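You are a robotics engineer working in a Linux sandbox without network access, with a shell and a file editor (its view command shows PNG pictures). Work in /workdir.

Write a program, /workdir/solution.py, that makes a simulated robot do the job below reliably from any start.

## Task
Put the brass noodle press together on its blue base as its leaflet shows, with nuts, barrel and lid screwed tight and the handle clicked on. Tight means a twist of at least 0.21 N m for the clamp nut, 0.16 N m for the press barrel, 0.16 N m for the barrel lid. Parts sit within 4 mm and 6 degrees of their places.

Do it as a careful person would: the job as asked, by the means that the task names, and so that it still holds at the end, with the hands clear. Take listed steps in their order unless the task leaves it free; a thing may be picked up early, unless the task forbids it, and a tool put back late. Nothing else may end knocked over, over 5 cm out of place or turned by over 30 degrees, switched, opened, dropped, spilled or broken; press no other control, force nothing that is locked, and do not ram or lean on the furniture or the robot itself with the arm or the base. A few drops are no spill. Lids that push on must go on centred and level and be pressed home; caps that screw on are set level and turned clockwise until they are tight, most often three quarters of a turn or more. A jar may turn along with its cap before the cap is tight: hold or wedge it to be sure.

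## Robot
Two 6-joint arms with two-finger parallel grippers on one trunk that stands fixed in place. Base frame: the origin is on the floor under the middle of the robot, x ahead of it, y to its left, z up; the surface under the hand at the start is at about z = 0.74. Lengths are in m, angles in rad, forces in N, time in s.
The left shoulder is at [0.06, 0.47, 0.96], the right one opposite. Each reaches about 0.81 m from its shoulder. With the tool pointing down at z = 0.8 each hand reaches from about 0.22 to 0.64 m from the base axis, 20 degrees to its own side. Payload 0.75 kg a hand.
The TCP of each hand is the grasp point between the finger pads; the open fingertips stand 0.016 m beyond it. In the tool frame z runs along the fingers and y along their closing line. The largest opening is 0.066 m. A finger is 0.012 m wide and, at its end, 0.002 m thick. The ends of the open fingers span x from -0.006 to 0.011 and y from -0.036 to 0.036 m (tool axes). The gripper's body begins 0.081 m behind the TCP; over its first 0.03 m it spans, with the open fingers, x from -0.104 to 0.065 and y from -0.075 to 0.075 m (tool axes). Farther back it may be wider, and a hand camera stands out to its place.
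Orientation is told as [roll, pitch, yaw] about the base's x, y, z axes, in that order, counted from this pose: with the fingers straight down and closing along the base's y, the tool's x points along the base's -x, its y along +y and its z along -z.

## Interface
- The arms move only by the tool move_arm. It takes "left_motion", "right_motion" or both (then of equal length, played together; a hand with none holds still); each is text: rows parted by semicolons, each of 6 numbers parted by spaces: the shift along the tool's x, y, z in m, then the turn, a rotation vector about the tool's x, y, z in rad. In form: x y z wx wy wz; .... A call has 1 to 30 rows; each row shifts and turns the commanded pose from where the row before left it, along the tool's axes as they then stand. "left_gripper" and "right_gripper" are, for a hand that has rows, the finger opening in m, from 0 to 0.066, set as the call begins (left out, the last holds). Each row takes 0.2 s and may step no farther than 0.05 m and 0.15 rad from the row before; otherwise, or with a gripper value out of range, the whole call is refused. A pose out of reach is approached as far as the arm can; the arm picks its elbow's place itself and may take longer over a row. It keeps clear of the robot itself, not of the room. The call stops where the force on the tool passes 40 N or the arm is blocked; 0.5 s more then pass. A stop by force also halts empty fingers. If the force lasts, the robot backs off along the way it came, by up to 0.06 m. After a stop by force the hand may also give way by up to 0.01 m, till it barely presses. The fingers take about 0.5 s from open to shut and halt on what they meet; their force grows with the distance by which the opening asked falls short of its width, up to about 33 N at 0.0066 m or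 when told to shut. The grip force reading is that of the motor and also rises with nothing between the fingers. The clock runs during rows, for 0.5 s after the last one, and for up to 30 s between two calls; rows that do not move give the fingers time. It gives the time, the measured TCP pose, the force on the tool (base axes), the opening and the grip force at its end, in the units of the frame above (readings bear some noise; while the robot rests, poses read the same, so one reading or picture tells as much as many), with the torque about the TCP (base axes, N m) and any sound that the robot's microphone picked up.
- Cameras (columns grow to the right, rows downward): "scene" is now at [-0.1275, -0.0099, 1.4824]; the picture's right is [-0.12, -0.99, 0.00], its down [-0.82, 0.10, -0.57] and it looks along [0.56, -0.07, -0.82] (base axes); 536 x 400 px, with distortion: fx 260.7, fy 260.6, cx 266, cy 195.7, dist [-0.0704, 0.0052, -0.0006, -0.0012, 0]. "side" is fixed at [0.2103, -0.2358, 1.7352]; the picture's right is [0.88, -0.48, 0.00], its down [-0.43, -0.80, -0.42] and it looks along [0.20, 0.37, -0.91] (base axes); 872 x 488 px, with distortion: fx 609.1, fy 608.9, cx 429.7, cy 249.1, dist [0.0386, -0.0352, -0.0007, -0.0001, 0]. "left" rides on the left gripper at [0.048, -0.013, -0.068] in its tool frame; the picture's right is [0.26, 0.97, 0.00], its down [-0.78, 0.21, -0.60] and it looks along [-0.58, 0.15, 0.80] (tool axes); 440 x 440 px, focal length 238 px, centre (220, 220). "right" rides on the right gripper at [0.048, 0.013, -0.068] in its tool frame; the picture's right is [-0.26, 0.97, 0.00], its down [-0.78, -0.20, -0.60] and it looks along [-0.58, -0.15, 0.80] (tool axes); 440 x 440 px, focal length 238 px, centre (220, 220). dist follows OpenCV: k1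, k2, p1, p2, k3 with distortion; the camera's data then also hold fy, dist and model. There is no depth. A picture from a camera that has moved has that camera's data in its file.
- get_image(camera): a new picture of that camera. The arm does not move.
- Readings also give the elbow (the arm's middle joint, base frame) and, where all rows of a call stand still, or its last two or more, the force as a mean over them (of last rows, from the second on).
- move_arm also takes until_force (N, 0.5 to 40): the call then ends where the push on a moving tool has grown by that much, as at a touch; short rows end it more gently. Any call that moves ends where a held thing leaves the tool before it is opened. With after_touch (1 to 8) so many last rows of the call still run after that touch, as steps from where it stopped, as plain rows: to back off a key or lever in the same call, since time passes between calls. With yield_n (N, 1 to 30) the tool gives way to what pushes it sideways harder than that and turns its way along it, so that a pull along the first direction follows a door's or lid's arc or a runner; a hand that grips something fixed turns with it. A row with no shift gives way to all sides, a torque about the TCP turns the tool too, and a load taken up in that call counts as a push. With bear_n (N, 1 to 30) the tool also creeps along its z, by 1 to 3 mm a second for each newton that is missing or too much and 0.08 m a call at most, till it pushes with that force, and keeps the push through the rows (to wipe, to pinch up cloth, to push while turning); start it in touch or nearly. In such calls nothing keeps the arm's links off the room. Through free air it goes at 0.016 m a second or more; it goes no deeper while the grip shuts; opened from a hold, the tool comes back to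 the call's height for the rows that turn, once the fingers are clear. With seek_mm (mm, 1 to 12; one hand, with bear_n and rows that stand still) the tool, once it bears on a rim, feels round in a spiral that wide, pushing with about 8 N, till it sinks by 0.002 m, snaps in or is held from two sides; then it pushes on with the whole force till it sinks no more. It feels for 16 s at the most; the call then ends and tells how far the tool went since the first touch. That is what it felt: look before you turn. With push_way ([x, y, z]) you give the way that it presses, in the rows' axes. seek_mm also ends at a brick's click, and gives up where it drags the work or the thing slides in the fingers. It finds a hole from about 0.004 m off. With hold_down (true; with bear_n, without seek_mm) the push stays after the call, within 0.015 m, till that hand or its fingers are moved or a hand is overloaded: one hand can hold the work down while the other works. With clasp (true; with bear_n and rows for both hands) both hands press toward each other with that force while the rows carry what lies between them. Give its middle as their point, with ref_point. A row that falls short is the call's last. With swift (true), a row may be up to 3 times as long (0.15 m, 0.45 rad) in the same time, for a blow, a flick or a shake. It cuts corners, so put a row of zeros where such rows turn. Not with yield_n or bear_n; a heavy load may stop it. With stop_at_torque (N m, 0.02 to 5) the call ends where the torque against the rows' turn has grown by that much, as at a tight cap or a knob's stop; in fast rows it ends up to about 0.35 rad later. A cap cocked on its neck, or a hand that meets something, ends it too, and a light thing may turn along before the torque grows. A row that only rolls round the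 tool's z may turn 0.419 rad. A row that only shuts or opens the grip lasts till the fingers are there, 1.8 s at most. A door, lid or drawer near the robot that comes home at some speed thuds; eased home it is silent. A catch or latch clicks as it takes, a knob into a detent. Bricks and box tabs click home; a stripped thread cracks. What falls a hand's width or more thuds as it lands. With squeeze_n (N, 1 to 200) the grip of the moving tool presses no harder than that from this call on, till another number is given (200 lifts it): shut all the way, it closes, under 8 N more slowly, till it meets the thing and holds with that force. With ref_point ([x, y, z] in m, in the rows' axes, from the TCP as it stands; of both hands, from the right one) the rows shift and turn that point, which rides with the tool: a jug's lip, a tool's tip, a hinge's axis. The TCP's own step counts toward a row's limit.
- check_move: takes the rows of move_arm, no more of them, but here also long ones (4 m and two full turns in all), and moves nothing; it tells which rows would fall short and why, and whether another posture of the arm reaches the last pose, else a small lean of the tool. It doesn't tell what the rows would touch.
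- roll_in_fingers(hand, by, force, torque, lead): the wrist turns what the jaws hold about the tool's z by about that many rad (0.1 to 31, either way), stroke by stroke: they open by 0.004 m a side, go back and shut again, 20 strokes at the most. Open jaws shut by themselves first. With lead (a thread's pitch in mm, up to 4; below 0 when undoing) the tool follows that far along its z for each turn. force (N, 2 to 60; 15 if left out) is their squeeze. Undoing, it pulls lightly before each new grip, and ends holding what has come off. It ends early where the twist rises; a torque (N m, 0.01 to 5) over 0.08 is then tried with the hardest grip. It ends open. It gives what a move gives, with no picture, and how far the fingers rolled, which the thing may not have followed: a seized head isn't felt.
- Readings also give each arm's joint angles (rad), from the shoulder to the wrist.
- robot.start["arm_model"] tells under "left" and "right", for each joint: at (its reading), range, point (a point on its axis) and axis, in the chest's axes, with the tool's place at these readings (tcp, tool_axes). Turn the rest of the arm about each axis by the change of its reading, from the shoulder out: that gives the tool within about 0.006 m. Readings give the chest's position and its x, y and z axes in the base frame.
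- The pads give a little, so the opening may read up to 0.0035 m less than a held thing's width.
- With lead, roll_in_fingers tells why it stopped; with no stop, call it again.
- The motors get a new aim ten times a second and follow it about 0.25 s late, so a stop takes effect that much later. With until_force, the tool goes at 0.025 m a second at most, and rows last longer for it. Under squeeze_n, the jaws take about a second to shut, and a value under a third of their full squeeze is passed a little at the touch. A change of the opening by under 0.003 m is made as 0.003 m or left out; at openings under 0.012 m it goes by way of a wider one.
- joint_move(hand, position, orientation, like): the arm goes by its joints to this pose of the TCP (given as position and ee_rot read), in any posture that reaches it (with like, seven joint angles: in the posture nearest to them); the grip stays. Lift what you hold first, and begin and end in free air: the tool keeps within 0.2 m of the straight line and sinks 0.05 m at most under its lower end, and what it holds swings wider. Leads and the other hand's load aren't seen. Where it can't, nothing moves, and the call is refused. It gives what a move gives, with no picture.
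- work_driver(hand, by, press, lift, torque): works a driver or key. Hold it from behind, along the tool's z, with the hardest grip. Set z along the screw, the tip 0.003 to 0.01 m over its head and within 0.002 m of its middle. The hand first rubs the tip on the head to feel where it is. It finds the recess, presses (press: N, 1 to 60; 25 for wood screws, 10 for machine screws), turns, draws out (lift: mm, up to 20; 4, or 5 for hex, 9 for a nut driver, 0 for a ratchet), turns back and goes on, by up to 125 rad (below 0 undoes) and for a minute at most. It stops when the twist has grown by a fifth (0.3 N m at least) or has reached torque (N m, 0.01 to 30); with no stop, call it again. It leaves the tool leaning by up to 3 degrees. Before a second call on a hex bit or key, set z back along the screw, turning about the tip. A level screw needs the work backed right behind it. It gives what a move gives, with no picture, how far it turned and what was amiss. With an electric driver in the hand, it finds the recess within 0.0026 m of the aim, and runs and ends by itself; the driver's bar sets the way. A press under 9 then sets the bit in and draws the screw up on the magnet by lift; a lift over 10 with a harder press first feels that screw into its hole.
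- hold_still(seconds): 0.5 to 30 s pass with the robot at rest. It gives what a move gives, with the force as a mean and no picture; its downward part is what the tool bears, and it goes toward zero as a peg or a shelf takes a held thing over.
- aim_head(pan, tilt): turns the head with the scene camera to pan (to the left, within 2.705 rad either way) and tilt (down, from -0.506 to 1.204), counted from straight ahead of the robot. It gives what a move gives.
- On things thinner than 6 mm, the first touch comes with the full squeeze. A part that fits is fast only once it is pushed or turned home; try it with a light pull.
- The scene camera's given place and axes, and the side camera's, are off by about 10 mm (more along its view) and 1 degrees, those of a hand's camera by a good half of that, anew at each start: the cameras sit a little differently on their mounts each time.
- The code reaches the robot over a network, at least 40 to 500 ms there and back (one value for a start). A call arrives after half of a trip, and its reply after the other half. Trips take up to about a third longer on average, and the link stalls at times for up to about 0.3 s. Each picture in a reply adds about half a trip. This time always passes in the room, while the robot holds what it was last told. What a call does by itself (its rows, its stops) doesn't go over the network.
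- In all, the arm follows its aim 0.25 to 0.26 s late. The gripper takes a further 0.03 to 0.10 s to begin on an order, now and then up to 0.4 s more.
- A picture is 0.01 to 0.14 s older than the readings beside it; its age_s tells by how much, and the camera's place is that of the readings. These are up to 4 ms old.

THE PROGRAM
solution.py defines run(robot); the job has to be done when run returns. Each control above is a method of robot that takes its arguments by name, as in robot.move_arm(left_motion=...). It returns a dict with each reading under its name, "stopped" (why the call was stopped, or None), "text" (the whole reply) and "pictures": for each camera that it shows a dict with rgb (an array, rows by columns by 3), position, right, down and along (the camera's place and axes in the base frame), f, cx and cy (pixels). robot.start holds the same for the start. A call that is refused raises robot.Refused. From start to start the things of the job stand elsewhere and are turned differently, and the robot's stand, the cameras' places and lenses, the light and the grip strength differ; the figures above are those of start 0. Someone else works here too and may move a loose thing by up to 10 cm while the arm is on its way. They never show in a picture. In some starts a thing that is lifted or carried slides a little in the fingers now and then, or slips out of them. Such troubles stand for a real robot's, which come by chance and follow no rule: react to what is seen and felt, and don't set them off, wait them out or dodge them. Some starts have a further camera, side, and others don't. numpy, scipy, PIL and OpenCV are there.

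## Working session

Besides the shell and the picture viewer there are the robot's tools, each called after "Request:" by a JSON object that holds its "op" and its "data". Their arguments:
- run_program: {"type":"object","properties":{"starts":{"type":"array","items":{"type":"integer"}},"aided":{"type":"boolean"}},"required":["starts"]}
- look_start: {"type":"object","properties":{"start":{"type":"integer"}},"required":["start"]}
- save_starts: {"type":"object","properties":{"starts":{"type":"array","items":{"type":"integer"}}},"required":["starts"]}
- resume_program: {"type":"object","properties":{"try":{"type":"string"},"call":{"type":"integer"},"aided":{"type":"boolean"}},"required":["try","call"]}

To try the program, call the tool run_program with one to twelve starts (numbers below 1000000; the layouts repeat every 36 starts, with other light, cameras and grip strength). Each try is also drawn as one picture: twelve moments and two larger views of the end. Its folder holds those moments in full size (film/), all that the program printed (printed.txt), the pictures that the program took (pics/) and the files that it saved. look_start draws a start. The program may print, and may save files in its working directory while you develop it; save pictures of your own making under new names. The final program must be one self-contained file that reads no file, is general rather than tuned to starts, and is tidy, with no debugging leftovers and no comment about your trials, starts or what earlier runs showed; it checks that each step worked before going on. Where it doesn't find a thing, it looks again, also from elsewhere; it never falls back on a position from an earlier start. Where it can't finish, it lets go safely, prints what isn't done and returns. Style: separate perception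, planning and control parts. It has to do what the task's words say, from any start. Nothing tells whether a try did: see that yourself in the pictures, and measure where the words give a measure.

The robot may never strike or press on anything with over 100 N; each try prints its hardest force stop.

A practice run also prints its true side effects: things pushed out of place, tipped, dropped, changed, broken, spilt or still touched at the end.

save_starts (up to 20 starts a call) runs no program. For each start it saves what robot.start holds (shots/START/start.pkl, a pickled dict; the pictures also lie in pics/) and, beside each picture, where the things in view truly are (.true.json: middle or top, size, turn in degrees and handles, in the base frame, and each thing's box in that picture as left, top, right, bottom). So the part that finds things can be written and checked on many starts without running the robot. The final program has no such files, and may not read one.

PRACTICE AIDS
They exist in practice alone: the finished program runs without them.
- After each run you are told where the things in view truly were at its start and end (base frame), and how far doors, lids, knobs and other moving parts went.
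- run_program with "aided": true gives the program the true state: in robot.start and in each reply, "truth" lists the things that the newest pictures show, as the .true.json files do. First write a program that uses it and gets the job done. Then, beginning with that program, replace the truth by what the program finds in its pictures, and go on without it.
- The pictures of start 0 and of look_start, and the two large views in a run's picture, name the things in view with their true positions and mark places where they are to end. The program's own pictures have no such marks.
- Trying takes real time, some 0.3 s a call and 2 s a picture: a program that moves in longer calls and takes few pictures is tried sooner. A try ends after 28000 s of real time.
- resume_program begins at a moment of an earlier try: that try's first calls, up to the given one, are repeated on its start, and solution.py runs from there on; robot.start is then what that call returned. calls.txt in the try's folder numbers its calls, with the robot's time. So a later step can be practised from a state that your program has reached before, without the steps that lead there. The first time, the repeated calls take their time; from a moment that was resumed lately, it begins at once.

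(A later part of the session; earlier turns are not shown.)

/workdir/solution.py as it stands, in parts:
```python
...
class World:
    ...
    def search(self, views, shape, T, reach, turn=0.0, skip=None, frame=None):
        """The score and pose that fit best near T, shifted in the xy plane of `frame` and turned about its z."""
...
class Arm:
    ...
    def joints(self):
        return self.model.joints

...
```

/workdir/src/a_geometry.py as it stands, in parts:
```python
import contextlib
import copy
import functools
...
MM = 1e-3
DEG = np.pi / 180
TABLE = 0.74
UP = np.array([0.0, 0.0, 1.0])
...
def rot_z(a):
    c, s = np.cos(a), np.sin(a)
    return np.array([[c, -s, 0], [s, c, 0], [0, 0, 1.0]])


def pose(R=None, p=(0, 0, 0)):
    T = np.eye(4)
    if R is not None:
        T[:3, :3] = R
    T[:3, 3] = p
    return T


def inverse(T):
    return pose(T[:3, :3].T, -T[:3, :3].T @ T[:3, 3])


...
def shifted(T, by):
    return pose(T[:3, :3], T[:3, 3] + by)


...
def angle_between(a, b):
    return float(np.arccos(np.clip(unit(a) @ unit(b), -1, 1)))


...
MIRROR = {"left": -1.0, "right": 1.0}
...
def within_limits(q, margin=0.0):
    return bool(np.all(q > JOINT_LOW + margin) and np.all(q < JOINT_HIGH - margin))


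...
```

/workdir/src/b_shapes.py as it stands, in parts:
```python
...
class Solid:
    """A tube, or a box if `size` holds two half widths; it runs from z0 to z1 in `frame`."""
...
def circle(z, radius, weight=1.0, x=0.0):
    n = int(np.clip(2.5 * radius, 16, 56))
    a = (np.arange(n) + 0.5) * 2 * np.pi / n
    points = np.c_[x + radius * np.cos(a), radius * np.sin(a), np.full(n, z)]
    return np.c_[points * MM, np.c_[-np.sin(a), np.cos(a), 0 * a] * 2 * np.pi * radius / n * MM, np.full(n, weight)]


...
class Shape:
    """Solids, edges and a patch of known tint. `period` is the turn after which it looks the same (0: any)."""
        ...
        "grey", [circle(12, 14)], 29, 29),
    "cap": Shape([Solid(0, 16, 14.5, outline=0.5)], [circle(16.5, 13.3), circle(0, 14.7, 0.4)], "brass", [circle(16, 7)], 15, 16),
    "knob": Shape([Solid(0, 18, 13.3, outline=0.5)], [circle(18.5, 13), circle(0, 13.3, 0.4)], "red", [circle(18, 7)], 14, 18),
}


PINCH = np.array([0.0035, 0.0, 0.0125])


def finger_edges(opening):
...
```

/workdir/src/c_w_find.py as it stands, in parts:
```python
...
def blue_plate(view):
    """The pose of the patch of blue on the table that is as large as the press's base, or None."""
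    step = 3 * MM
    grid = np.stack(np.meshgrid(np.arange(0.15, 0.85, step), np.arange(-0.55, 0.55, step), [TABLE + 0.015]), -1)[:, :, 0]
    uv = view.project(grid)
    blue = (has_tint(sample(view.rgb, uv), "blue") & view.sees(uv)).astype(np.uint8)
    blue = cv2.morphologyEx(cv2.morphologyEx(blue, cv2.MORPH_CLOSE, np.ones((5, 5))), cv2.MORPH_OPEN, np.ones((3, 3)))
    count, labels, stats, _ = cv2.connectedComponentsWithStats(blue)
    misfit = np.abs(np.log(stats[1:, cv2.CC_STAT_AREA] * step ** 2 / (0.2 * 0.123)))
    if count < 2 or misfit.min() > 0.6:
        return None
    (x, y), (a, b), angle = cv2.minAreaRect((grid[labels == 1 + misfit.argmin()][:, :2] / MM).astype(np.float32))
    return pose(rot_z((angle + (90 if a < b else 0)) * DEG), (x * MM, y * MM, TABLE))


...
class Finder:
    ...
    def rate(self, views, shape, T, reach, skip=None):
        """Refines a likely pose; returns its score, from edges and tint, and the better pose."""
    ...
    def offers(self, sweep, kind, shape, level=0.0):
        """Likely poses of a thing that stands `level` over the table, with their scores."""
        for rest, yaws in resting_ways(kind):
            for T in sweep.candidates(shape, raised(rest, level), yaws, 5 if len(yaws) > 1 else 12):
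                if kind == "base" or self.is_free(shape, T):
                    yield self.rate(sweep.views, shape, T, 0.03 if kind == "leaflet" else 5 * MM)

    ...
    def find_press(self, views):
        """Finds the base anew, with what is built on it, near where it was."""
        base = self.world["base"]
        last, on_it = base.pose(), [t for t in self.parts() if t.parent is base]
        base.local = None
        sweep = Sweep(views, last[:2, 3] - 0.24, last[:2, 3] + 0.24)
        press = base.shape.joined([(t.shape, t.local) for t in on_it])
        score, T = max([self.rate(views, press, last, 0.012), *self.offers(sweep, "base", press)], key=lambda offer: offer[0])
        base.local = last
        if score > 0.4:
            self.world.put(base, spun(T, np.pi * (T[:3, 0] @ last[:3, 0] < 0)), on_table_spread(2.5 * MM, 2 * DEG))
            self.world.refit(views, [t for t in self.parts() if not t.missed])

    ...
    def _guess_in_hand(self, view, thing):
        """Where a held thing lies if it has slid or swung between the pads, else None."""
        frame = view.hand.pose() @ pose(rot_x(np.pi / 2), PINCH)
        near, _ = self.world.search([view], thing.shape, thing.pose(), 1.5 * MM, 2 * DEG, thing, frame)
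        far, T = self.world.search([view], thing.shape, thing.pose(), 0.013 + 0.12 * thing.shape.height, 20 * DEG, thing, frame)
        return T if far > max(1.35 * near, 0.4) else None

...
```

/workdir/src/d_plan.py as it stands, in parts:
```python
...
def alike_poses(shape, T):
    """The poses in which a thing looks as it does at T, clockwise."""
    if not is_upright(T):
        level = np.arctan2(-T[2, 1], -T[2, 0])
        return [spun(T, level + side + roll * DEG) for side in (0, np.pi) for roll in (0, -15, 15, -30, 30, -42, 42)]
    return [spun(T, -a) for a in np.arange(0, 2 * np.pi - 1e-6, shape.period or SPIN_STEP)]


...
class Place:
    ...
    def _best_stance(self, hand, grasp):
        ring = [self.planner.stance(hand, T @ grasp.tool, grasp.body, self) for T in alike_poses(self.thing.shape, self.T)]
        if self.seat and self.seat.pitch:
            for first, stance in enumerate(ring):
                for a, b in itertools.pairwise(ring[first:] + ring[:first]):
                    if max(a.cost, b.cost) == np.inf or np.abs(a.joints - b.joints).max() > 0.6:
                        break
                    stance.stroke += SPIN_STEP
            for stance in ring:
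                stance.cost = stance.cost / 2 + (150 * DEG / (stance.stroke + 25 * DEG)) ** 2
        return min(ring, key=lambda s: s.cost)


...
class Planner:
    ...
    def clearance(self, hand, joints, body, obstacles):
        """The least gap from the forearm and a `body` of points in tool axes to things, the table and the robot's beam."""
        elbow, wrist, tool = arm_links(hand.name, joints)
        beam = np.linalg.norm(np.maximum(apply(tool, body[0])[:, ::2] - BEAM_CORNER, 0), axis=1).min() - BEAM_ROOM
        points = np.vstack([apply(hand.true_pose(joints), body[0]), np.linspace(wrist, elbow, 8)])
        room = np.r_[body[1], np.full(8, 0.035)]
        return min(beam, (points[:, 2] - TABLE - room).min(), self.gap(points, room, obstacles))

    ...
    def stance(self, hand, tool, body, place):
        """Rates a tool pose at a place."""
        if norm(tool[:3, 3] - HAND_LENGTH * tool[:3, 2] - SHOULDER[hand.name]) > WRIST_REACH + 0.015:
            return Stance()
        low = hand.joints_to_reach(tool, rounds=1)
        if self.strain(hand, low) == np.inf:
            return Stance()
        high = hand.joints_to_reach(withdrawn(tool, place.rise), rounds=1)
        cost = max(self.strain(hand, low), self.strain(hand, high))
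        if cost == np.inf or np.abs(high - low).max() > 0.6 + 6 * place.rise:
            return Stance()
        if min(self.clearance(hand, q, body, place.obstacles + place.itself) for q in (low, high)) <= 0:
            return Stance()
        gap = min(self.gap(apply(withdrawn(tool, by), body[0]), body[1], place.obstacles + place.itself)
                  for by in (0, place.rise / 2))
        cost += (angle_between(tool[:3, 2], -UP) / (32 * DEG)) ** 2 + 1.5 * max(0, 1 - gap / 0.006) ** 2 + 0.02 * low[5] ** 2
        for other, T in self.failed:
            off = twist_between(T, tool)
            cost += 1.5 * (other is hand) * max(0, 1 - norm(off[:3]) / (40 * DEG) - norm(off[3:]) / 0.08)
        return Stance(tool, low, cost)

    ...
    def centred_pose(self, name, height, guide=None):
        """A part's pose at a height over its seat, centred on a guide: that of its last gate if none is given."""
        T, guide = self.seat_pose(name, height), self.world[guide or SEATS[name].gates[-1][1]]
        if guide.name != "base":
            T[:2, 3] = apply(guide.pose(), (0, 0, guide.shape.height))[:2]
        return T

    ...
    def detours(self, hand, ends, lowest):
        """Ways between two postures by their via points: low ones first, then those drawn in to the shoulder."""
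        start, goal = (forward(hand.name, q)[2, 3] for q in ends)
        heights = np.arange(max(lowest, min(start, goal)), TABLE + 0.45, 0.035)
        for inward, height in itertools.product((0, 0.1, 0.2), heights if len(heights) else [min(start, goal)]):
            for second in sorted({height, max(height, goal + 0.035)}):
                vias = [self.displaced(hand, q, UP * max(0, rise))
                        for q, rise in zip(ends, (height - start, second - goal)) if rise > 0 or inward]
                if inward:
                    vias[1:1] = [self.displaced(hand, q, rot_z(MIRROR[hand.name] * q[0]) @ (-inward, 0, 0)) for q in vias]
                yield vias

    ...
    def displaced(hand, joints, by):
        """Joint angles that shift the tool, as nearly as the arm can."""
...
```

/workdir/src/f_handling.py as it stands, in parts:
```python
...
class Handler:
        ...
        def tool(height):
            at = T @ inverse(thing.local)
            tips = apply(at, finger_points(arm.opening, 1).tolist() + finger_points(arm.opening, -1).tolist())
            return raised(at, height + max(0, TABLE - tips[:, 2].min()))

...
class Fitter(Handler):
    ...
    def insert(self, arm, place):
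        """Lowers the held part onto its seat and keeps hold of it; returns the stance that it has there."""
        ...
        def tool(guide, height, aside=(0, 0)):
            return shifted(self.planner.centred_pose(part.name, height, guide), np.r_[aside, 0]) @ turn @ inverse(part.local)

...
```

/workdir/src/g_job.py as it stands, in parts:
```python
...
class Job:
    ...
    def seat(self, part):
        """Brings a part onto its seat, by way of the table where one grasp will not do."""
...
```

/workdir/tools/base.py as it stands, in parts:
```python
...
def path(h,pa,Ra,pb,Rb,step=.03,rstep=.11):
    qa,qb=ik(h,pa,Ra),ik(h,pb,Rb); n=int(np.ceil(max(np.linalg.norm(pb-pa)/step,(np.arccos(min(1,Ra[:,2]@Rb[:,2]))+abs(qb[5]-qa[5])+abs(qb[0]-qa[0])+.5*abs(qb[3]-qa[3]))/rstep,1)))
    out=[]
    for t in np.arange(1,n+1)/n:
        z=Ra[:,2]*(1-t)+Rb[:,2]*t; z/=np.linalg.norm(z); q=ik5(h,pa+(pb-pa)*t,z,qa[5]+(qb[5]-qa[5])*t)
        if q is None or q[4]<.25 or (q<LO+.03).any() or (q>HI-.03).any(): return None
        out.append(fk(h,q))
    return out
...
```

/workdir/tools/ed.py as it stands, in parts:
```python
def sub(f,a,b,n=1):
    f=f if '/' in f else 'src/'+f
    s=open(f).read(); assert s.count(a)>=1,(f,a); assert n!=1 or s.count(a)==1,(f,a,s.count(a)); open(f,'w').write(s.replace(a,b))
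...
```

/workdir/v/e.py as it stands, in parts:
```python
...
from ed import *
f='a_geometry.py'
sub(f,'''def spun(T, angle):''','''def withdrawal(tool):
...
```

```bash
cd /workdir && cat src/e_control.py src/g_job.py
```

```text
# ======================================================================================
# Control: the robot's calls, and arms that make up for sag and friction
# ======================================================================================

JOINT_STIFFNESS = np.array([43.0, 265.0, 227.0, 10.4, 37.0, 10.4])
SAG_PER_LEVER = 0.045
ROWS_PER_CALL = 30


def friction(q):
    """How far each joint's command must lead it before it moves."""
    shoulder, elbow = np.abs(gravity_levers(q))
    return np.array([0.0045, 0.002 + 0.024 * shoulder, 0.003 + 0.018 * elbow, 0.002, 0.002, 0.006])


def rows_text(rows):
    return "; ".join(" ".join("%.5f" % v for v in row) for row in rows)


class Link:
    """Calls the robot and keeps the hand models' readings up to date."""

    def __init__(self, robot, world):
        self.robot, self.world, self.reply = robot, world, robot.start
        self.snapped = False

    def call(self, name, **arguments):
        try:
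            self.reply = getattr(self.robot, name)(**arguments)
        except self.robot.Refused as refusal:
            raise Trouble("%s was refused: %s" % (name, refusal))
        self.snapped |= "snap" in str(self.reply.get("heard", ""))
        for hand, model in self.world.hands.items():
            model.joints = joints_for(hand, read_pose(self.reply, hand))
            model.opening = self.reply[hand + "_width"]
        return self.reply

    def stopped_by(self, words):
        return words in (self.reply["stopped"] or "")

    def picture(self, camera):
        return self.robot.get_image(camera=camera)["pictures"][camera]


class Arm:
    """Moves one hand to true poses. `command` follows the robot's own aim, as joint angles."""

    def __init__(self, name, link):
        self.name, self.link, self.model = name, link, link.world.hands[name]
        self.forget_command()

    @property
    def joints(self):
        return self.model.joints

    @property
    def opening(self):
        return self.model.opening

    def pose(self):
        return self.model.pose()

    def _rest(self, q):
        """The command under which the arm would hang at q with no friction at work."""
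        aim = q + self.bias
        aim[1:3] -= SAG_PER_LEVER * np.array(gravity_levers(q))
        return aim

    def forget_command(self):
        self.bias, self.doubt = np.zeros(6), 3.0
        self.command = self._rest(self.joints)

    def send(self, commands, grip=None, **options):
        """Plays joint commands as rows; returns False if the robot ended them early."""
        if grip is not None:
            options[self.name + "_gripper"] = float(np.clip(grip, 0, OPEN))
        rows, aims = [], []
        at = forward(self.name, self.command)
        for q in commands:
            goal = forward(self.name, q)
            twist = twist_between(at, goal)
            count = int(max(norm(twist[:3]) / 0.145, norm(twist[3:]) / 0.048)) + 1
            for _ in range(count):
                rows.append(np.r_[twist[3:] @ at[:3, :3], twist[:3] @ at[:3, :3]] / count)
                at = nudged(at, twist / count)
                aims.append(at)
        for first in range(0, len(rows), ROWS_PER_CALL):
            batch = slice(first, first + ROWS_PER_CALL)
            reply = self.link.call("move_arm", **{self.name + "_motion": rows_text(rows[batch])}, **options)
            self.command = joints_for(self.name, aims[batch][-1])
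            if reply["stopped"] or "out of reach" in reply["text"]:
                self.forget_command()
                return False
        return True

    def follow(self, path, free=True, **options):
        """Takes the joints along a path, leading each by its friction; learns the sag if the way is free."""
        before = last = self.joints
        lead, commands = np.zeros(6), []
        for q in path:
            lead = np.clip(0.5 * lead + (q - last) / 0.0012, -1, 1)
            commands.append(self._rest(q) + lead * friction(q))
            last = q
        if not self.send(commands, **options):
            return False
        if free and not self.bears():
            self._learn_sag(before, lead)
        return True

    def _learn_sag(self, before, lead):
        """Takes in where the arm has come to rest: the more, the farther it has moved."""
        slack, band = self.command - self._rest(self.joints), friction(self.joints)
        moved = (np.abs(self.joints - before) > 0.002) & (np.abs(lead) > 0.99)
        self.doubt += 0.12 + (norm(self.joints - before) / 0.25) ** 2
        gain = min(0.7, self.doubt / (self.doubt + 1))
        self.bias += gain * (slack - np.where(moved, lead * band, np.clip(slack, -band, band)))
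        self.doubt = min(self.doubt * (1 - gain), 0.7)

    def move(self, T, step=0.03, **options):
        path = straight_path(self.name, self.joints, self.model.joints_to_reach(T), step)
        return self.follow(path, **options)

    def settle(self, T, within, point, tries):
        """Corrects until a point of the tool is at its place, asking a little less each time."""
        for attempt in range(tries):
            now = self.pose()
            miss = (apply(now, point) - apply(T, point)) * (1, 1, 0.7)
            if max(norm(miss), 0.07 * norm(twist_between(now, T)[:3])) < within * (1 + 0.35 * attempt) or self.bears():
                break
            self.follow([self.model.joints_to_reach(T)])

    def bears(self):
        """Whether the tool presses down harder than friction can account for."""
        return self.link.reply[self.name + "_contact_force"][2] > 9

    def load_offset(self, force):
        """How far the command must lead the joints for the tool to push with this force."""
        here = forward(self.name, self.joints)[:3, 3]
        levers = np.array([forward(self.name, self.joints + d)[:3, 3] - here for d in np.eye(6) * 1e-4]) / 1e-4
        return levers @ force / JOINT_STIFFNESS

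    def relax(self):
        """Stops pushing on whatever the tool touches."""
        self.send([self._rest(self.joints)])

    def push(self, tools, force, **options):
        """Follows tool poses in touch with something, pushing down with about `force`."""
        offset = self.load_offset(-UP * force)
        return self.follow([self.model.joints_to_reach(T) + offset for T in tools], free=False, **options)

    def grip(self, opening):
        self.send([self.command] * 3, grip=opening)
        return self.opening

    def twist(self):
        """The torque with which the tool turns clockwise about the upright."""
        return self.link.reply[self.name + "_torque"][2]

    def look(self):
        return self.link.world.view_from(self.model, self.link.picture(self.name))


# ======================================================================================
# The job
# ======================================================================================

SURVEY = {
    "left": [((0, 0), (0, 1.0, -1.0)), ((-0.13, 0.18), (-0.8, 0.6)), ((0.06, 0.2), (-0.9,))],
    "right": [((0, 0), (0, 1.0, -1.0)), ((0.1, -0.26), (-0.9, 0.5)), ((-0.15, -0.15), (0.8, -0.9)), ((-0.08, -0.38), (0,))],
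}
SURVEY_BOX = np.array([(-0.35, -0.62), (0.35, 0.42)])
TRIES_PER_PART = 12


class Job:
    def __init__(self, robot):
        self.world = World(robot.start, PARTS + BYSTANDERS)
        self.link, self.finder, self.planner = Link(robot, self.world), Finder(self.world), Planner(self.world)
        self.fitter = Fitter(self.link, self.finder, self.planner)
        self.base, self.done = self.world["base"], []

    def spot_base(self):
        for arm in self.fitter.arms.values():
            self.fitter.park(arm)
        for pan, tilt in ((0, 0.85), (0.3, 0.75), (-0.3, 1.0)):
            self.link.call("aim_head", pan=pan, tilt=tilt)
            T = blue_plate(View(self.link.picture("scene")))
            if T is not None:
                self.world.put(self.base, T, on_table_spread(0.015, 3 * DEG))
                return
        raise Trouble("the blue base is not to be seen")

    def go_and_look(self, hand, point, turns, height=0.0):
        """Takes a hand to each of some viewpoints over a point, and yields its arm there."""
        for turn in turns:
            joints = self.planner.viewpoint(hand, np.r_[point[:2], TABLE + height], turn)
            if joints is not None:
                arm = self.fitter.use(hand)
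                self.fitter.travel(arm, joints, OPEN)
                yield arm

    def survey(self):
        """Sets both hands' cameras right on the base, and finds what lies round it."""
        self.spot_base()
        views = []
        for name, ((_, turns), *others) in SURVEY.items():
            hand, aligned = self.world.hands[name], 0
            pictures = [self.link.picture(name) for _ in self.go_and_look(hand, self.base.place, turns[::-1])]
            if not pictures or self.world.calibrate_mount(hand, pictures) < 0.6:
                raise Trouble("the %s camera does not find its fingers" % name)
            for arm in self.go_and_look(hand, self.base.place, turns):
                view = arm.look()
                if self.finder.align(view, self.base, *((0.015, 3 * DEG) if aligned else (0.055, 9 * DEG))):
                    views, aligned = views + [view], aligned + 1
            if aligned < 2:
                raise Trouble("the %s camera does not find the base" % name)
            for offset, turns in others:
                views += [self.fitter.look(arm) for arm in self.go_and_look(hand, self.base.place[:2] + offset, turns)]
        middle = self.base.place[:2]
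        self.finder.find([self.world["leaflet"]], views, middle + (0.12, -0.3), middle + (0.45, 0.3), 0.3)
        self.finder.find_on_table([self.world[n] for n in PARTS + ("stand",)], views, *middle + SURVEY_BOX)
        self.finder.outline_table(views, *middle + SURVEY_BOX)

    def missing(self):
        return [t for t in map(self.world.things.get, PARTS) if not t.known or t.missed]

    def nearer_hand(self, point):
        return min(self.world.hands.values(), key=lambda h: norm(SHOULDER[h.name][:2] - point[:2]))

    def views_round(self, point, turns):
        return [self.fitter.look(arm) for arm in self.go_and_look(self.nearer_hand(point), point, turns)]

    def review_press(self):
        """Takes fresh looks at the press, which a hand may have pushed; returns the views."""
        self.world.loosen(self.base, on_table_spread(3 * MM, 2 * DEG))
        hand, views = self.nearer_hand(self.base.place), []
        height = 0.12 if self.fitter.is_seated(self.world["lid"]) else 0.05
        for arm in self.go_and_look(hand, self.base.place, (-0.7, 0.7), height):
            views.append(arm.look())
            self.finder.align(views[-1], self.base, 8 * MM, 3 * DEG)
            self.finder.follow(views[-1])
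        return views

    def find_missing(self):
        """Looks for lost parts: round where they were, then on the press, then all over the table."""
        for shift in (0, -0.08):
            if self.base.missed:
                self.finder.find_press(self.views_round(self.base.place + (shift, 0, 0), (0, 1.1, -1.1)))
        if self.base.missed:
            raise Trouble("the base is not to be found")
        for part in self.missing():
            if part.known and part.missed:
                last, part.local = part.place, None
                views, box = self.views_round(last, (0, 1.1, -1.1)), last[:2] + [[-0.24], [0.24]]
                self.finder.find_on_table([part], views, *box)
                if not part.known and norm((last - self.base.place)[:2]) < 0.2:
                    self.find_on_press(part, views, box)
        middle = self.base.place[:2]
        for offset in ((0.12, -0.3), (-0.12, -0.3), (-0.17, -0.05), (0.15, 0), (0.1, 0.22), (-0.14, 0.22)):
            unknown = [t for t in self.missing() if not t.known]
            if unknown:
                views = self.views_round(middle + offset, (0.6, -0.6))
                self.finder.find_on_table(unknown, views, *middle + offset + [[-0.2], [0.2]])
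        for part in self.missing():
            raise Trouble("the %s is not to be found" % part.name)

    def find_on_press(self, part, views, box):
        if self.finder.find_seated(views, part, *self.planner.seated_poses(part.name)):
            return self.fitter.check_seat(views, part)
        part.local = None
        for level in (0.015, 0.0195, 0.094):
            self.finder.find([part], views, *box, 0.5, level)

    def seat(self, part):
        """Brings a part onto its seat, by way of the table where one grasp will not do."""
        fitter, seat = self.fitter, SEATS[part.name]
        for stops in range(8):
            self.find_missing()
            if fitter.is_seated(part):
                return
            move = self.planner.next_move(part, 2.5 + 1.5 * stops)
            arm = fitter.pick(move)
            if not move.goal.seat:
                fitter.put_down(arm, move.goal)
                continue
            stance = fitter.insert(arm, move.goal)
            if seat.pitch:
                fitter.start_thread(arm, part, stance.stroke)
            else:
                if seat.clicks:
                    fitter.click_home(arm, part)
                fitter.let_go(arm)
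            fitter.inspect(arm, part)
        raise Trouble("the %s does not get to its seat" % part.name)

    def bring_in_line(self, part):
        """Sees to it that a seated part that clicks is home, and turned the way it belongs."""
        for attempt in range(7):
            views = self.review_press()
            self.fitter.check_seat(views, part)
            self.world.refit(views, self.finder.parts())
            if self.fitter.is_home(part) and abs(self.fitter.turn_of(part)) < (2.5 + 0.3 * attempt) * DEG:
                return
            self.fitter.adjust(part)
        raise Trouble("the %s does not come to its place" % part.name)

    def fit(self, part):
        seat = SEATS[part.name]
        self.seat(part)
        if seat.pitch:
            self.fitter.screw_home(part)
        elif seat.clicks:
            self.bring_in_line(part)
        self.fitter.pin(part, seat.home)
        self.done.append(part.name)

    def persist(self, step, tries):
        """Does a step, and after a trouble gets the hands clear and begins it again."""
        at_press = False
        for attempt in range(tries):
            try:
                if at_press:
                    self.review_press()
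                return step()
            except Trouble as trouble:
                if attempt == tries - 1:
                    raise
                print("Once more, since %s." % trouble)
                at_press = self.base.known and any(
                    norm((arm.pose()[:3, 3] - self.base.place)[:2]) < 0.1 for arm in self.fitter.arms.values())
                self.clear_hands()

    def clear_hands(self):
        for attempt in range(6):
            with contextlib.suppress(Trouble):
                return self.fitter.recover(last_resort=attempt > 3)

    def run(self):
        try:
            self.persist(self.survey, 3)
            for name in SEATS:
                self.persist(functools.partial(self.fit, self.world[name]), TRIES_PER_PART)
            print("The press is put together.")
        except Exception as trouble:
            print("Given up, since %s. Not done: %s." % (trouble, ", ".join(n for n in SEATS if n not in self.done)))
            self.clear_hands()
        for arm in self.fitter.arms.values():
            with contextlib.suppress(Trouble):
                self.fitter.park(arm)


def run(robot):
    Job(robot).run()
```

```bash
cd /workdir && cat src/f_handling.py
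```

```text
# ======================================================================================
# Control: taking, carrying and putting down
# ======================================================================================

PARKED = np.array([0.15, -0.5, 1.75, 0.0, 1.75, 0.0])


class Handler:
    def __init__(self, link, finder, planner):
        self.world, self.link, self.finder, self.planner = link.world, link, finder, planner
        self.arms = {hand: Arm(hand, link) for hand in HANDS}
        self.grasps = dict.fromkeys(HANDS)
        self.attempt = None

    def held_by(self, arm):
        return next((t for t in self.world.known() if t.parent is arm.model), None)

    def has_clicked(self, thing):
        return SEATS[thing.name].clicks and self.link.snapped

    def expect(self, arm, finished):
        """Checks that a motion ran to its end, and that the hand still has what it carries."""
        held = self.held_by(arm)
        if held and (self.link.stopped_by("left the tool") or arm.opening < self.grasps[arm.name].width - 0.008):
            self.lose(held)
        if not finished:
            raise Trouble("the %s hand was stopped" % arm.name)

    def lose(self, thing, how="slipped out of the fingers"):
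        if not self.has_clicked(thing):
            T = shifted(self.planner.rest_like(thing, thing.pose()), np.r_[thing.place[:2], TABLE])
            self.world.put(thing, T, on_table_spread(0.01))
            thing.missed = True
        raise Trouble("the %s %s" % (thing.name, how))

    def travel(self, arm, joints, opening=None):
        held = self.held_by(arm)
        points, room = gripper_points(max(arm.opening, opening or 0))
        if held:
            cargo = held.shape.outline(held.local)[::2]
            points, room = np.vstack([points, cargo]), np.r_[room, np.zeros(len(cargo))]
        far = norm((forward(arm.name, joints) - forward(arm.name, arm.joints))[:2, 3]) > 0.04
        lowest = TABLE + (0.16 if far and not held else 0)
        path = self.planner.route(arm.model, joints, (points, room), self.planner.obstacles(held), lowest)
        self.expect(arm, arm.follow(path, grip=opening))

    def rise(self, arm, height):
        way = UP if self.held_by(arm) else withdrawal(arm.pose())
        steps = np.linspace(0, height, int(height / 0.012) + 2)[1:]
        self.expect(arm, arm.follow([self.planner.displaced(arm.model, arm.joints, way * step) for step in steps]))

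    def lift(self, arm, part, least):
        """Lifts the held part straight up; from its seat, until it is free of the press."""
        way = self.planner.seat_pose(part.name, SEATS[part.name].clear + 0.008)[:3, 3] - part.place
        self.rise(arm, max(least, way[2]) if norm(way[:2]) < 0.03 else least)

    def park(self, arm):
        if np.abs(arm.joints - PARKED).max() > 0.1:
            self.travel(arm, PARKED)

    def use(self, hand):
        """The arm of a hand, with the other one out of its way."""
        for other in self.arms.values():
            if other.name != hand.name:
                self.park(other)
        return self.arms[hand.name]

    def look(self, arm):
        view = arm.look()
        self.finder.follow(view)
        held = self.held_by(arm)
        if held and self.finder.is_absent(view, held):
            self.lose(held)
        return view

    def look_at_press(self, arm):
        view = self.look(arm)
        if self.world["base"].missed:
            raise Trouble("the base is not where it was")
        return view

    def approach(self, move, height):
        """Brings the open hand over the thing of a move; returns the arm."""
        arm, thing = self.use(move.hand), move.start.thing
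        tool = move.start.stance(move.hand, move.grasp).tool
        thing.local = spun(thing.local, heading((inverse(thing.pose()) @ tool @ inverse(move.grasp.tool))[:3, 0]))
        before, self.attempt = thing.place, (move.hand, tool)
        self.travel(arm, arm.model.joints_to_reach(withdrawn(tool, height)), move.grasp.opening)
        self.grasps[arm.name] = move.grasp
        self.look(arm)
        if thing.missed or self.world["base"].missed or norm(thing.place - before) > 0.008:
            raise Trouble("the %s is not where it was" % thing.name)
        return arm

    def take_hold(self, arm, thing, tool):
        """Lowers the open fingers round a thing and shuts them."""
        height = (arm.pose() - tool)[:3, 3] @ withdrawal(tool)
        if height > 5 * MM:
            arm.settle(withdrawn(tool, height), 1.5 * MM, PINCH, tries=2)
            self.expect(arm, arm.move(withdrawn(tool, 1.5 * MM), step=0.007))
        arm.settle(tool, 1.2 * MM, PINCH, tries=4)
        if arm.pose()[2, 3] > tool[2, 3] + 4.5 * MM:
            raise Trouble("the fingers came down on something at the %s" % thing.name)
        if not -0.0055 < arm.grip(0) - self.grasps[arm.name].width < 0.003:
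            raise Trouble("the %s is not between the fingers" % thing.name)

    def pick(self, move):
        thing, grasp = move.start.thing, move.grasp
        arm = self.approach(move, APPROACH)
        self.take_hold(arm, thing, thing.pose() @ grasp.tool)
        local = inverse(arm.pose()) @ thing.pose()
        local[1, 3] -= apply(local @ grasp.tool, PINCH)[1]
        self.world.put(thing, arm.pose() @ local, IN_HAND_SPREAD, arm.model)
        self.lift(arm, thing, 0.03)
        self.look(arm)
        return arm

    def stance_with(self, arm, place):
        """The pose that the held thing is to take at a place, and the stance for it, as it lies in the hand."""
        for grasp in (self.grasps[arm.name].as_held(place.thing), self.grasps[arm.name]):
            stance = place.stance(arm.model, grasp)
            if stance.cost < np.inf:
                self.attempt = (arm.model, stance.tool)
                return stance.tool @ inverse(grasp.tool), stance
        raise Trouble("the %s lies badly in the hand" % place.thing.name)

    def let_go(self, arm):
        arm.relax()
        arm.grip(self.grasps[arm.name].opening)

    def put_down(self, arm, place):
        thing = place.thing
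        T, _ = self.stance_with(arm, place)

        def tool(height):
            at = T @ inverse(thing.local)
            tips = apply(at, finger_points(arm.opening, 1).tolist() + finger_points(arm.opening, -1).tolist())
            return raised(at, height + max(0, TABLE - tips[:, 2].min()))

        self.travel(arm, arm.model.joints_to_reach(tool(0.025)))
        self.look(arm)
        self.expect(arm, arm.move(tool(0.004), step=0.007))
        self.expect(arm, arm.push([tool(0.002), tool(0)], 2))
        self.world.put(thing, T, on_table_spread(2.5 * MM, 3 * DEG))
        self.let_go(arm)
        self.rise(arm, APPROACH)
        self.look(arm)

    def set_down_here(self, arm, thing):
        """Lowers a held thing until it meets something, and leaves it there."""
        for _ in range(12):
            if not arm.move(raised(arm.pose(), -0.025), step=0.005, free=False, until_force=12) or arm.bears():
                break
        self.world.put(thing, thing.pose(), SEATED_SPREAD)
        thing.missed = True

    def recover(self, last_resort=False):
        """After a trouble: puts down what a hand holds, and leaves both hands open and clear."""
        self.planner.failed += [self.attempt] if self.attempt else []
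        self.attempt = None
        for arm in self.arms.values():
            held, grasp = self.held_by(arm), self.grasps[arm.name]
            if held and self.has_clicked(held):
                self.world.put(held, held.pose(), SEATED_SPREAD, self.world["base"])
                held = None
            if held and not last_resort:
                self.lift(arm, held, 0.01)
                self.put_down(arm, self.planner.way_down(held, arm.model, grasp.as_held(held)))
            elif grasp:
                if held:
                    self.set_down_here(arm, held)
                if arm.opening < grasp.opening - 3 * MM or arm.bears():
                    self.let_go(arm)
                if arm.pose()[2, 3] < TABLE + 0.3:
                    self.rise(arm, APPROACH)


# ======================================================================================
# Control: seating, screwing and clicking the parts
# ======================================================================================

FAST_TURN, SLOW_TURN = 0.11, 0.07
STOP_TORQUE = 0.3
FIRM_READING = 0.45


class Fitter(Handler):
    def height_of(self, part):
        return part.place[2] - self.world["base"].place[2]

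    def turn_of(self, part):
        """How far a seated part is turned from the way it belongs, counterclockwise."""
        return wrap(heading(part.local[:3, 0]), part.shape.period) if part.shape.period else 0.0

    def is_seated(self, part):
        return part.known and part.parent is self.world["base"]

    def pin(self, part, height):
        """Takes it that a part sits squarely on its seat at this height, and that the press may have slid."""
        base, lean = self.world["base"], 0.5 * MM / max(part.shape.radius, part.shape.height)
        spread = np.r_[lean / 2, lean / 2, 0.4 * DEG, 0.7 * MM, 0.7 * MM, 0.8 * MM]
        self.world.put(part, self.planner.centred_pose(part.name, height), spread, base)
        self.world.loosen(base, on_table_spread(1.2 * MM, 0.7 * DEG))

    def insert(self, arm, place):
        """Lowers the held part onto its seat and keeps hold of it; returns the stance that it has there."""
        part, seat, base = place.thing, place.seat, self.world["base"]
        T, stance = self.stance_with(arm, place)
        turn = pose(base.pose()[:3, :3].T @ T[:3, :3])

        def tool(guide, height, aside=(0, 0)):
            return shifted(self.planner.centred_pose(part.name, height, guide), np.r_[aside, 0]) @ turn @ inverse(part.local)

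        guide, self.link.snapped = seat.gates[0][1], False
        self.travel(arm, arm.model.joints_to_reach(tool(guide, seat.clear + 0.015)))
        self.look_at_press(arm)
        self._check_hold(arm, part, tool(guide, seat.rests), tool(guide, seat.clear))
        for height, guide in seat.gates:
            self._pass_gate(arm, part, functools.partial(tool, guide), height)
        way = np.arange(self.height_of(part), seat.rests, -0.004)
        self.expect(arm, arm.push([tool(guide, h) for h in np.r_[way, seat.rests]], 3))
        through = seat.rests + max(3 * MM, 2 * MM + seat.drop)
        if not self._works_down(arm, part, functools.partial(tool, guide), through, (1, 2, 3, 4)):
            raise Trouble("the %s does not go down to its seat" % part.name)
        self.world.put(part, tool(guide, seat.rests) @ part.local, SEATED_SPREAD, base)
        self.world.loosen(base, on_table_spread(1.2 * MM, 0.7 * DEG))
        return stance

    def _check_hold(self, arm, part, *tools):
        """Makes sure that the hand, holding a part as it does now, can take these poses."""
        body, obstacles = gripper_points(arm.opening), self.planner.obstacles(part)
        for T in tools:
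            joints = arm.model.joints_to_reach(T)
            if not within_limits(joints) or joints[2] < 0.42 or self.planner.clearance(arm.model, joints, body, obstacles) < -3 * MM:
                raise Trouble("the %s lies badly in the hand" % part.name)

    def _pass_gate(self, arm, part, tool, gate):
        """Takes a part down past a rim; where it catches there, lifts it, looks and aims anew."""
        over, below = gate + 4 * MM, max(SEATS[part.name].rests, gate - 7 * MM)
        for radii in ((), (1, 2), (), (2, 3, 4)):
            self.expect(arm, arm.move(tool(over + MM), step=0.005))
            arm.settle(tool(over), 1.2 * MM, part.local[:3, 3], tries=2)
            self.look_at_press(arm)
            if arm.bears() and self.height_of(part) > over + 4 * MM:
                raise Trouble("the %s meets something over its seat" % part.name)
            arm.settle(tool(over), 0.7 * MM, part.local[:3, 3], tries=4)
            self.expect(arm, arm.push([tool(h) for h in np.linspace(over, below, 6)], 1.5))
            if self._works_down(arm, part, tool, (gate + below) / 2, radii):
                return
        raise Trouble("the %s does not go onto its seat" % part.name)

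    def _works_down(self, arm, part, tool, through, radii):
        """Whether a part sinks under a height, if need be while it is moved round in circles of these radii in mm."""
        if self.height_of(part) > through:
            self.look_at_press(arm)
        for radius, half in itertools.product(radii, (0, np.pi)):
            if self.height_of(part) > through:
                asides = [radius * MM * rot_z(half + a)[:2, 0] for a in np.arange(1, 7) * np.pi / 6]
                self.expect(arm, arm.push([tool(through - MM, aside) for aside in asides], 3))
        seat = SEATS[part.name]
        return self.height_of(part) <= max(through, seat.rests + 2 * MM + seat.drop if radii else 0)

    def _arc(self, part, tool, angle, step=FAST_TURN):
        """Tool poses that turn a part clockwise by an angle and follow its thread."""
        seat, middle = SEATS[part.name], self.planner.centred_pose(part.name, 0)[:3, 3]
        spare = max(0.0, self.height_of(part) - seat.home)
        return [shifted(pose(rot_z(-a)) @ shifted(tool, -middle), middle - UP * min(spare, seat.pitch * a / (2 * np.pi)))
                for a in np.linspace(0, angle, int(abs(angle) / step) + 2)]

    def _turn(self, arm, part, tool, angle, step=FAST_TURN):
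        """Turns the gripped part and lets go; returns the tool poses passed, and whether the part resisted."""
        arc = self._arc(part, tool, angle, step)
        finished = arm.push(arc[1:], 2, stop_at_torque=STOP_TORQUE if angle > 0 else 1.0)
        resisted = self.link.stopped_by("torque") or finished and angle > 0 and arm.twist() > FIRM_READING
        if not finished:
            if not resisted:
                raise Trouble("the hand was stopped in turning the %s" % part.name)
            arc = arc[:1 + int(np.argmin([norm(twist_between(arm.pose(), T)[:3]) for T in arc]))]
        self.let_go(arm)
        self.pin(part, self.height_of(part) + arc[-1][2, 3] - arc[0][2, 3])
        return arc, resisted

    def start_thread(self, arm, part, stroke):
        """Gives a part that is still in the fingers its first turn."""
        self._turn(arm, part, arm.pose(), max(stroke, SPIN_STEP))

    def screw_home(self, part):
        """Turns a seated part stroke by stroke until, right down on its seat, it has twice stopped the hand."""
        seat, move = SEATS[part.name], self.planner.hold_in_place(part)
        stance = move.start.stance(move.hand, move.grasp)
        arm = self.approach(move, move.start.rise)
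        pinch = apply(move.grasp.tool, PINCH)
        in_seat = inverse(move.start.T) @ stance.tool

        def tool():
            return self.planner.centred_pose(part.name, self.height_of(part)) @ in_seat

        turned, stops = 0.0, []
        while turned < 2 * np.pi * ((seat.rests - seat.home) / seat.pitch + 2.5):
            longest, step = np.inf, FAST_TURN
            if any(stops) or self.height_of(part) < seat.home + 1.2 * MM:
                longest, step = 50 * DEG if any(stops) else 110 * DEG, SLOW_TURN
            self._take_seated(arm, part, shifted(tool(), apply(part.pose(), pinch) - apply(tool(), PINCH)))
            arc, resisted = self._turn(arm, part, tool(), min(stance.stroke, longest), step)
            turned, stops = turned + step * len(arc), stops[-2:] + [resisted]
            self.expect(arm, arm.follow([arm.model.joints_to_reach(T) for T in arc[::-1]]))
            view = self.look_at_press(arm)
            if resisted or part.match < 0.35:
                self.check_seat([view], part, felt=True)
            if sum(stops) >= 2:
                if self.height_of(part) < (seat.rests + 2 * seat.home) / 3 + 0.7 * MM:
                    return self.rise(arm, APPROACH)
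                self._back_off(arm, part, tool, stance.stroke, turned + np.pi)
                raise Trouble("the %s jammed on its thread" % part.name)
        self.inspect(arm, part)
        if self.height_of(part) > seat.rests - MM:
            self.world.put(part, part.pose(), SEATED_SPREAD)
        raise Trouble("the %s does not get tight" % part.name)

    def _take_seated(self, arm, part, tool):
        """Takes hold of a part on its seat; if the fingers miss it, it is to be looked for anew."""
        try:
            self.take_hold(arm, part, tool)
        except Trouble:
            self.lose(part, "is not to be felt on its seat")

    def _back_off(self, arm, part, tool, stroke, angle):
        """Undoes a part that has started crooked."""
        for _ in range(int(angle / stroke) + 1):
            arc = self._arc(part, tool(), stroke)
            self.expect(arm, arm.follow([arm.model.joints_to_reach(T) for T in arc]))
            self.take_hold(arm, part, arc[-1])
            self._turn(arm, part, arc[-1], -stroke)
            self.look(arm)

    def click_home(self, arm, part):
        """Presses the gripped part down, harder and harder, until it snaps in."""
        seat, tool = SEATS[part.name], arm.pose()
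        for force in (6, 10, 14, 18, 22, 26, 30):
            sunk = max(0.0, tool[2, 3] - arm.pose()[2, 3])
            if self.has_clicked(part) or sunk > seat.rests - seat.home + 4 * MM:
                break
            if not arm.push([raised(tool, -sunk - 1.5 * MM)] * 2, force):
                break
        part.local[2, 3] = seat.home if self.has_clicked(part) else seat.rests

    def adjust(self, part):
        """Takes hold of a seated part that clicks, to press it home or else to turn it the way it belongs."""
        move = self.planner.hold_in_place(part, self.turn_of(part))
        arm = self.approach(move, move.start.rise)
        tool, angle = part.pose() @ move.grasp.tool, np.clip(self.turn_of(part), -30 * DEG, 30 * DEG)
        self._check_hold(arm, part, self._arc(part, tool, angle)[-1])
        self.take_hold(arm, part, tool)
        if self.is_home(part):
            self._turn(arm, part, arm.pose(), angle, SLOW_TURN)
        else:
            self.click_home(arm, part)
            self.let_go(arm)
        self.rise(arm, APPROACH)

    def is_home(self, part):
        return self.has_clicked(part) or self.height_of(part) < SEATS[part.name].home + 1.5 * MM

    def inspect(self, arm, part):
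        self.rise(arm, 0.02)
        self.check_seat([self.look_at_press(arm)], part)

    def check_seat(self, views, part, felt=False):
        """Checks that a part sits on its seat; one that the fingers have just felt there may be too faint to see."""
        seat, height = SEATS[part.name], self.height_of(part)
        if not self.finder.find_seated(views, part, *self.planner.seated_poses(part.name)):
            if not felt:
                self.lose(part, "is not on its seat")
            self.pin(part, height)
        aside, lean, high = seat.play
        off = self.planner.centred_pose(part.name, seat.rests)[:3, 3] - part.place
        askew = (norm(off[:2]) > aside or -off[2] > high or angle_between(part.local[:3, 2], UP) > lean
                 or abs(self.turn_of(part)) > 4 * DEG and not seat.clicks)
        if askew and not self.has_clicked(part):
            self.world.put(part, part.pose(), SEATED_SPREAD)
            raise Trouble("the %s sits askew" % part.name)
```

```bash
cd /workdir && cp -r src src_old5 && awk 'length > 120 {print FILENAME": "FNR": "length}' src/*.py && cat tools/ed.py && cat tools/dev.py && cat > tools/unused.py <<'E'
import ast,re,sys,glob
src=''.join(open(f).read() for f in sorted(glob.glob('src/*.py')))
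t=ast.parse(src)
names=set()
for n in ast.walk(t):
    if isinstance(n,(ast.FunctionDef,ast.ClassDef)): names.add(n.name)
for n in t.body:
    if isinstance(n,ast.Assign):
        for x in ast.walk(n):
            if isinstance(x,ast.Name) and isinstance(x.ctx,ast.Store): names.add(x.id)
for n in ast.walk(t):
    if isinstance(n,ast.Attribute) and isinstance(n.ctx,ast.Store): names.add(n.attr)
for nm in sorted(names):
    if len(re.findall(r'\b'+nm+r'\b',src))<2: print('unused',nm)
for f in ast.walk(t):
    if isinstance(f,ast.FunctionDef):
        st={x.id for x in ast.walk(f) if isinstance(x,ast.Name) and isinstance(x.ctx,ast.Store)}|{a.arg for a in f.args.args}
        ld={x.id for x in ast.walk(f) if isinstance(x,ast.Name) and isinstance(x.ctx,ast.Load)}
        for u in st-ld-{'_','self'}: print('local unused',f.name,u)
E
python3 tools/unused.py
```

```text
src/b_shapes.py: 192: 130
src/b_shapes.py: 193: 127
src/c_w_find.py: 30: 121
src/c_w_find.py: 189: 126
src/c_w_find.py: 216: 128
src/d_plan.py: 109: 123
src/d_plan.py: 157: 123
src/d_plan.py: 187: 125
src/d_plan.py: 383: 122
src/f_handling.py: 214: 125
src/f_handling.py: 236: 133
src/f_handling.py: 269: 121
src/g_job.py: 9: 124
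def sub(f,a,b,n=1):
    f=f if '/' in f else 'src/'+f
    s=open(f).read(); assert s.count(a)>=1,(f,a); assert n!=1 or s.count(a)==1,(f,a,s.count(a)); open(f,'w').write(s.replace(a,b))
def between(f,a,b,new):
    """replaces from the start of a up to the start of b"""
    f=f if '/' in f else 'src/'+f
    s=open(f).read(); assert s.count(a)==1,(f,a,s.count(a)); i=s.index(a); j=len(s) if b is None else s.index(b,i+1); open(f,'w').write(s[:i]+new+s[j:])


# ---- development harness (not part of the final program) ----
import pickle as _pickle, glob as _glob, time as _time, os as _os


def load_log(folder, pictures=True):
    """The recorded calls of a try, with pictures."""
    f = open(folder + '/log.pkl', 'rb'); first = _pickle.load(f)
    if isinstance(first, tuple): start, calls = first[:2]
    else:
        start, calls = first, []
        while True:
            try: calls.append(_pickle.load(f))
            except EOFError: break
    if pictures:
        for name, kw, reply in calls: decode(reply)
    return start, calls


def decode(reply):
    for cam, pic in (reply.get('pictures') or {}).items():
        if 'png' in pic: pic['rgb'] = cv2.imdecode(pic.pop('png'), 1)
    return reply


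LOG = None
def log(*a):
    if LOG: print(*a, file=LOG, flush=True)


class DevRobot:
    def __init__(self, robot, replay=None, upto=0):
        self.robot = robot; self.n = 0; self.queue = []; self.last = None
        self.Refused = robot.Refused if robot else RuntimeError
        if replay:
            self.start, calls = load_log(replay, False); self.queue = calls[:upto] if upto else calls
        else: self.start = robot.start
        self.file = open('log.pkl', 'wb') if robot else None
        self.keep(dict(self.start)); self.last = self.start

    def keep(self, what):
        if self.file: _pickle.dump(what, self.file); self.file.flush()

    def __getattr__(self, name):
        def call(**kw):
            if self.queue:
                n, k, reply = self.queue.pop(0); self.keep((n, k, reply)); reply = decode(reply)
                if n != name: raise SystemExit(f'replay mismatch at call {self.n+1}: {n} was {name}')
            elif self.robot is None: raise SystemExit('end of log')
            else:
                reply = dict(getattr(self.robot, name)(**kw)); keep = dict(reply)
                if reply.get('pictures'):
                    keep['pictures'] = {c: {**{k: v for k, v in p.items() if k != 'rgb'}, 'png': cv2.imencode('.png', np.asarray(p['rgb']))[1]} for c, p in reply['pictures'].items()}
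                self.keep((name, kw, keep))
            self.n += 1
            if 'time_s' in reply and name != 'get_image': self.last = reply
            for l in reply['text'].split('\n'):
                k = l.split(':')[0]
                if (k not in reply or isinstance(reply[k], str)) and 'mean force' not in k and l != 'taken' and 'stops so far' not in k: log(f'   !! [{self.n}] {l[:200]}')
            return reply
        return call


def overlay(world, view, things=None, z=1):
    im = cv2.resize(view.rgb[..., ::-1], None, fx=z, fy=z, interpolation=cv2.INTER_CUBIC)
    im = (255 * (im / 255.) ** .8).astype(np.uint8)
    for t in things or world.known():
        e = world.visible_edges(view, t.shape, t.pose(), t)
        if not len(e): continue
        loc = moved_edges(inverse(view.camera), e); uv, n, _ = view.trace(loc[:, :3], loc[:, 3:6])
        k = view.sees(uv) & (loc[:, 2] > .02)
        if not k.any(): continue
        _, w = view.match(uv[k], n[k], 1.)
        for u, ww in zip(uv[k], w):
            cv2.circle(im, tuple(np.round(((u + .5) * z - .5) * 8).astype(int)), 5, (0, 255, 0) if ww > .3 else (0, 0, 255), -1, cv2.LINE_AA, 3)
    return im


np.set_printoptions(precision=4, suppress=True, linewidth=200)
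TRUE_NAMES = {'base': 'press base', 'dish': 'enamel dish', 'bridge': 'press bridge', 'die': 'pierced die', 'barrel': 'press barrel', 'plunger': 'plunger', 'lid': 'barrel lid', 'handle': 'cross handle'}


def true_poses(things):
    """name -> pose, from a truth list."""
    out = {}; back = {v: k for k, v in TRUE_NAMES.items()}; back.update({'pot stand': 'stand', 'press leaflet': 'leaflet', 'flame spreader': 'spreader', 'filler cap': 'cap', 'wick knob': 'knob'})
    for t in things:
        n = back.get(t['name'])
        if t['name'] == 'clamp nut': n = 'nut 2' if 'nut 1' in out else 'nut 1'
        if n is None: continue
        R = rot_z(t['yaw'] * DEG) @ rot_y(t['tilt'] * DEG)
        out[n] = pose(R, np.array(t['centre']) - R[:, 2] * t['size'][2] / 2)
        if t['tilt'] < 3 and t['foot_top_z'][0] < .7415: out[n][2, 3] = TABLE
    return out


def shot(n):
    import json
    start = _pickle.load(open('/workdir/shots/%d/start.pkl' % n, 'rb')); things = []
    for f in _glob.glob('/workdir/shots/%d/pics/*.true.json' % n):
        d = json.load(open(f))
        for t in (d if isinstance(d, list) else d['things']):
            if not any(u['name'] == t['name'] and norm(np.array(u['centre']) - t['centre']) < .005 for u in things): things.append(t)
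    return start, true_poses(things)
unused __getitem__
```

```bash
cd /workdir && python3 - <<'E'
import sys; sys.path.insert(0,'tools')
from ed import *
sub('a_geometry.py','import contextlib\n','''"""Puts the brass noodle press together on its base, in the order of its leaflet:
dish, bridge, two clamp nuts, die, barrel, plunger, lid, cross handle.

Perception fits models of the parts' edges to the pictures of the hand cameras. One filter keeps the poses
of all things together with the errors of both arms, so that a part is aimed at its seat as both are seen.
Planning picks the hand, the grasp, the path and any stop on the table for each part.
Control carries these out, checks each step by sight or touch, and does it again where it has not worked.
"""
import contextlib
''')
sub('b_shapes.py','''    "cap": Shape([Solid(0, 16, 14.5, outline=0.5)], [circle(16.5, 13.3), circle(0, 14.7, 0.4)], "brass", [circle(16, 7)], 15, 16),
    "knob": Shape([Solid(0, 18, 13.3, outline=0.5)], [circle(18.5, 13), circle(0, 13.3, 0.4)], "red", [circle(18, 7)], 14, 18),
}


PINCH''','''    "cap": Shape(
        [Solid(0, 16, 14.5, outline=0.5)], [circle(16.5, 13.3), circle(0, 14.7, 0.4)],
        "brass", [circle(16, 7)], 15, 16),
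    "knob": Shape(
        [Solid(0, 18, 13.3, outline=0.5)], [circle(18.5, 13), circle(0, 13.3, 0.4)],
        "red", [circle(18, 7)], 14, 18),
}
PINCH''')
sub('c_w_find.py','''    grid = np.stack(np.meshgrid(np.arange(0.15, 0.85, step), np.arange(-0.55, 0.55, step), [TABLE + 0.015]), -1)[:, :, 0]
''','''    axes = np.arange(0.15, 0.85, step), np.arange(-0.55, 0.55, step), [TABLE + 0.015]
    grid = np.stack(np.meshgrid(*axes), -1)[:, :, 0]
''')
sub('c_w_find.py','''        score, T = max([self.rate(views, press, last, 0.012), *self.offers(sweep, "base", press)], key=lambda offer: offer[0])
''','''        offers = [self.rate(views, press, last, 0.012), *self.offers(sweep, "base", press)]
        score, T = max(offers, key=lambda offer: offer[0])
''')
sub('c_w_find.py','''        far, T = self.world.search([view], thing.shape, thing.pose(), 0.013 + 0.12 * thing.shape.height, 20 * DEG, thing, frame)
''','''        reach = 0.013 + 0.12 * thing.shape.height
        far, T = self.world.search([view], thing.shape, thing.pose(), reach, 20 * DEG, thing, frame)
''')
sub('d_plan.py','''        ring = [self.planner.stance(hand, T @ grasp.tool, grasp.body, self) for T in alike_poses(self.thing.shape, self.T)]
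''','''        poses = alike_poses(self.thing.shape, self.T)
        ring = [self.planner.stance(hand, T @ grasp.tool, grasp.body, self) for T in poses]
''')
sub('d_plan.py','''        """The least gap from the forearm and a `body` of points in tool axes to things, the table and the robot's beam."""''',
'''        """The least gap from the forearm and a `body` of points in tool axes to things, table and robot."""''')
sub('d_plan.py','''        cost += (angle_between(tool[:3, 2], -UP) / (32 * DEG)) ** 2 + 1.5 * max(0, 1 - gap / 0.006) ** 2 + 0.02 * low[5] ** 2
''','''        cost += (angle_between(tool[:3, 2], -UP) / (32 * DEG)) ** 2 + 0.02 * low[5] ** 2
        cost += 1.5 * max(0, 1 - gap / 0.006) ** 2
''')
sub('d_plan.py','''                    vias[1:1] = [self.displaced(hand, q, rot_z(MIRROR[hand.name] * q[0]) @ (-inward, 0, 0)) for q in vias]
''','''                    vias[1:1] = [self.displaced(hand, q, -inward * rot_z(MIRROR[hand.name] * q[0])[:, 0]) for q in vias]
''')
sub('f_handling.py','''            return shifted(self.planner.centred_pose(part.name, height, guide), np.r_[aside, 0]) @ turn @ inverse(part.local)
''','''            centred = self.planner.centred_pose(part.name, height, guide)
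            return shifted(centred, np.r_[aside, 0]) @ turn @ inverse(part.local)
''')
sub('f_handling.py','''            if not within_limits(joints) or joints[2] < 0.42 or self.planner.clearance(arm.model, joints, body, obstacles) < -3 * MM:
''','''            in_reach = within_limits(joints) and joints[2] >= 0.42
            if not in_reach or self.planner.clearance(arm.model, joints, body, obstacles) < -3 * MM:
''')
sub('f_handling.py','''        return [shifted(pose(rot_z(-a)) @ shifted(tool, -middle), middle - UP * min(spare, seat.pitch * a / (2 * np.pi)))
                for a in np.linspace(0, angle, int(abs(angle) / step) + 2)]
''','''        angles = np.linspace(0, angle, int(abs(angle) / step) + 2)
        return [shifted(pose(rot_z(-a)) @ shifted(tool, -middle), middle - UP * sink)
                for a, sink in zip(angles, np.minimum(spare, seat.pitch * angles / (2 * np.pi)))]
''')
sub('g_job.py','''    "right": [((0, 0), (0, 1.0, -1.0)), ((0.1, -0.26), (-0.9, 0.5)), ((-0.15, -0.15), (0.8, -0.9)), ((-0.08, -0.38), (0,))],
''','''    "right": [((0, 0), (0, 1.0, -1.0)), ((0.1, -0.26), (-0.9, 0.5)), ((-0.15, -0.15), (0.8, -0.9)),
              ((-0.08, -0.38), (0,))],
''')
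sub('g_job.py','''SURVEY = {''','''# For each hand, the points to look at, as offsets from the base, each with the turns of the hand there.
SURVEY = {''')
E
awk 'length > 120 {print FILENAME": "FNR": "length}' src/*.py; tools/build.sh final && wc solution.py
```

```text
  2297  13125 110403 solution.py
```

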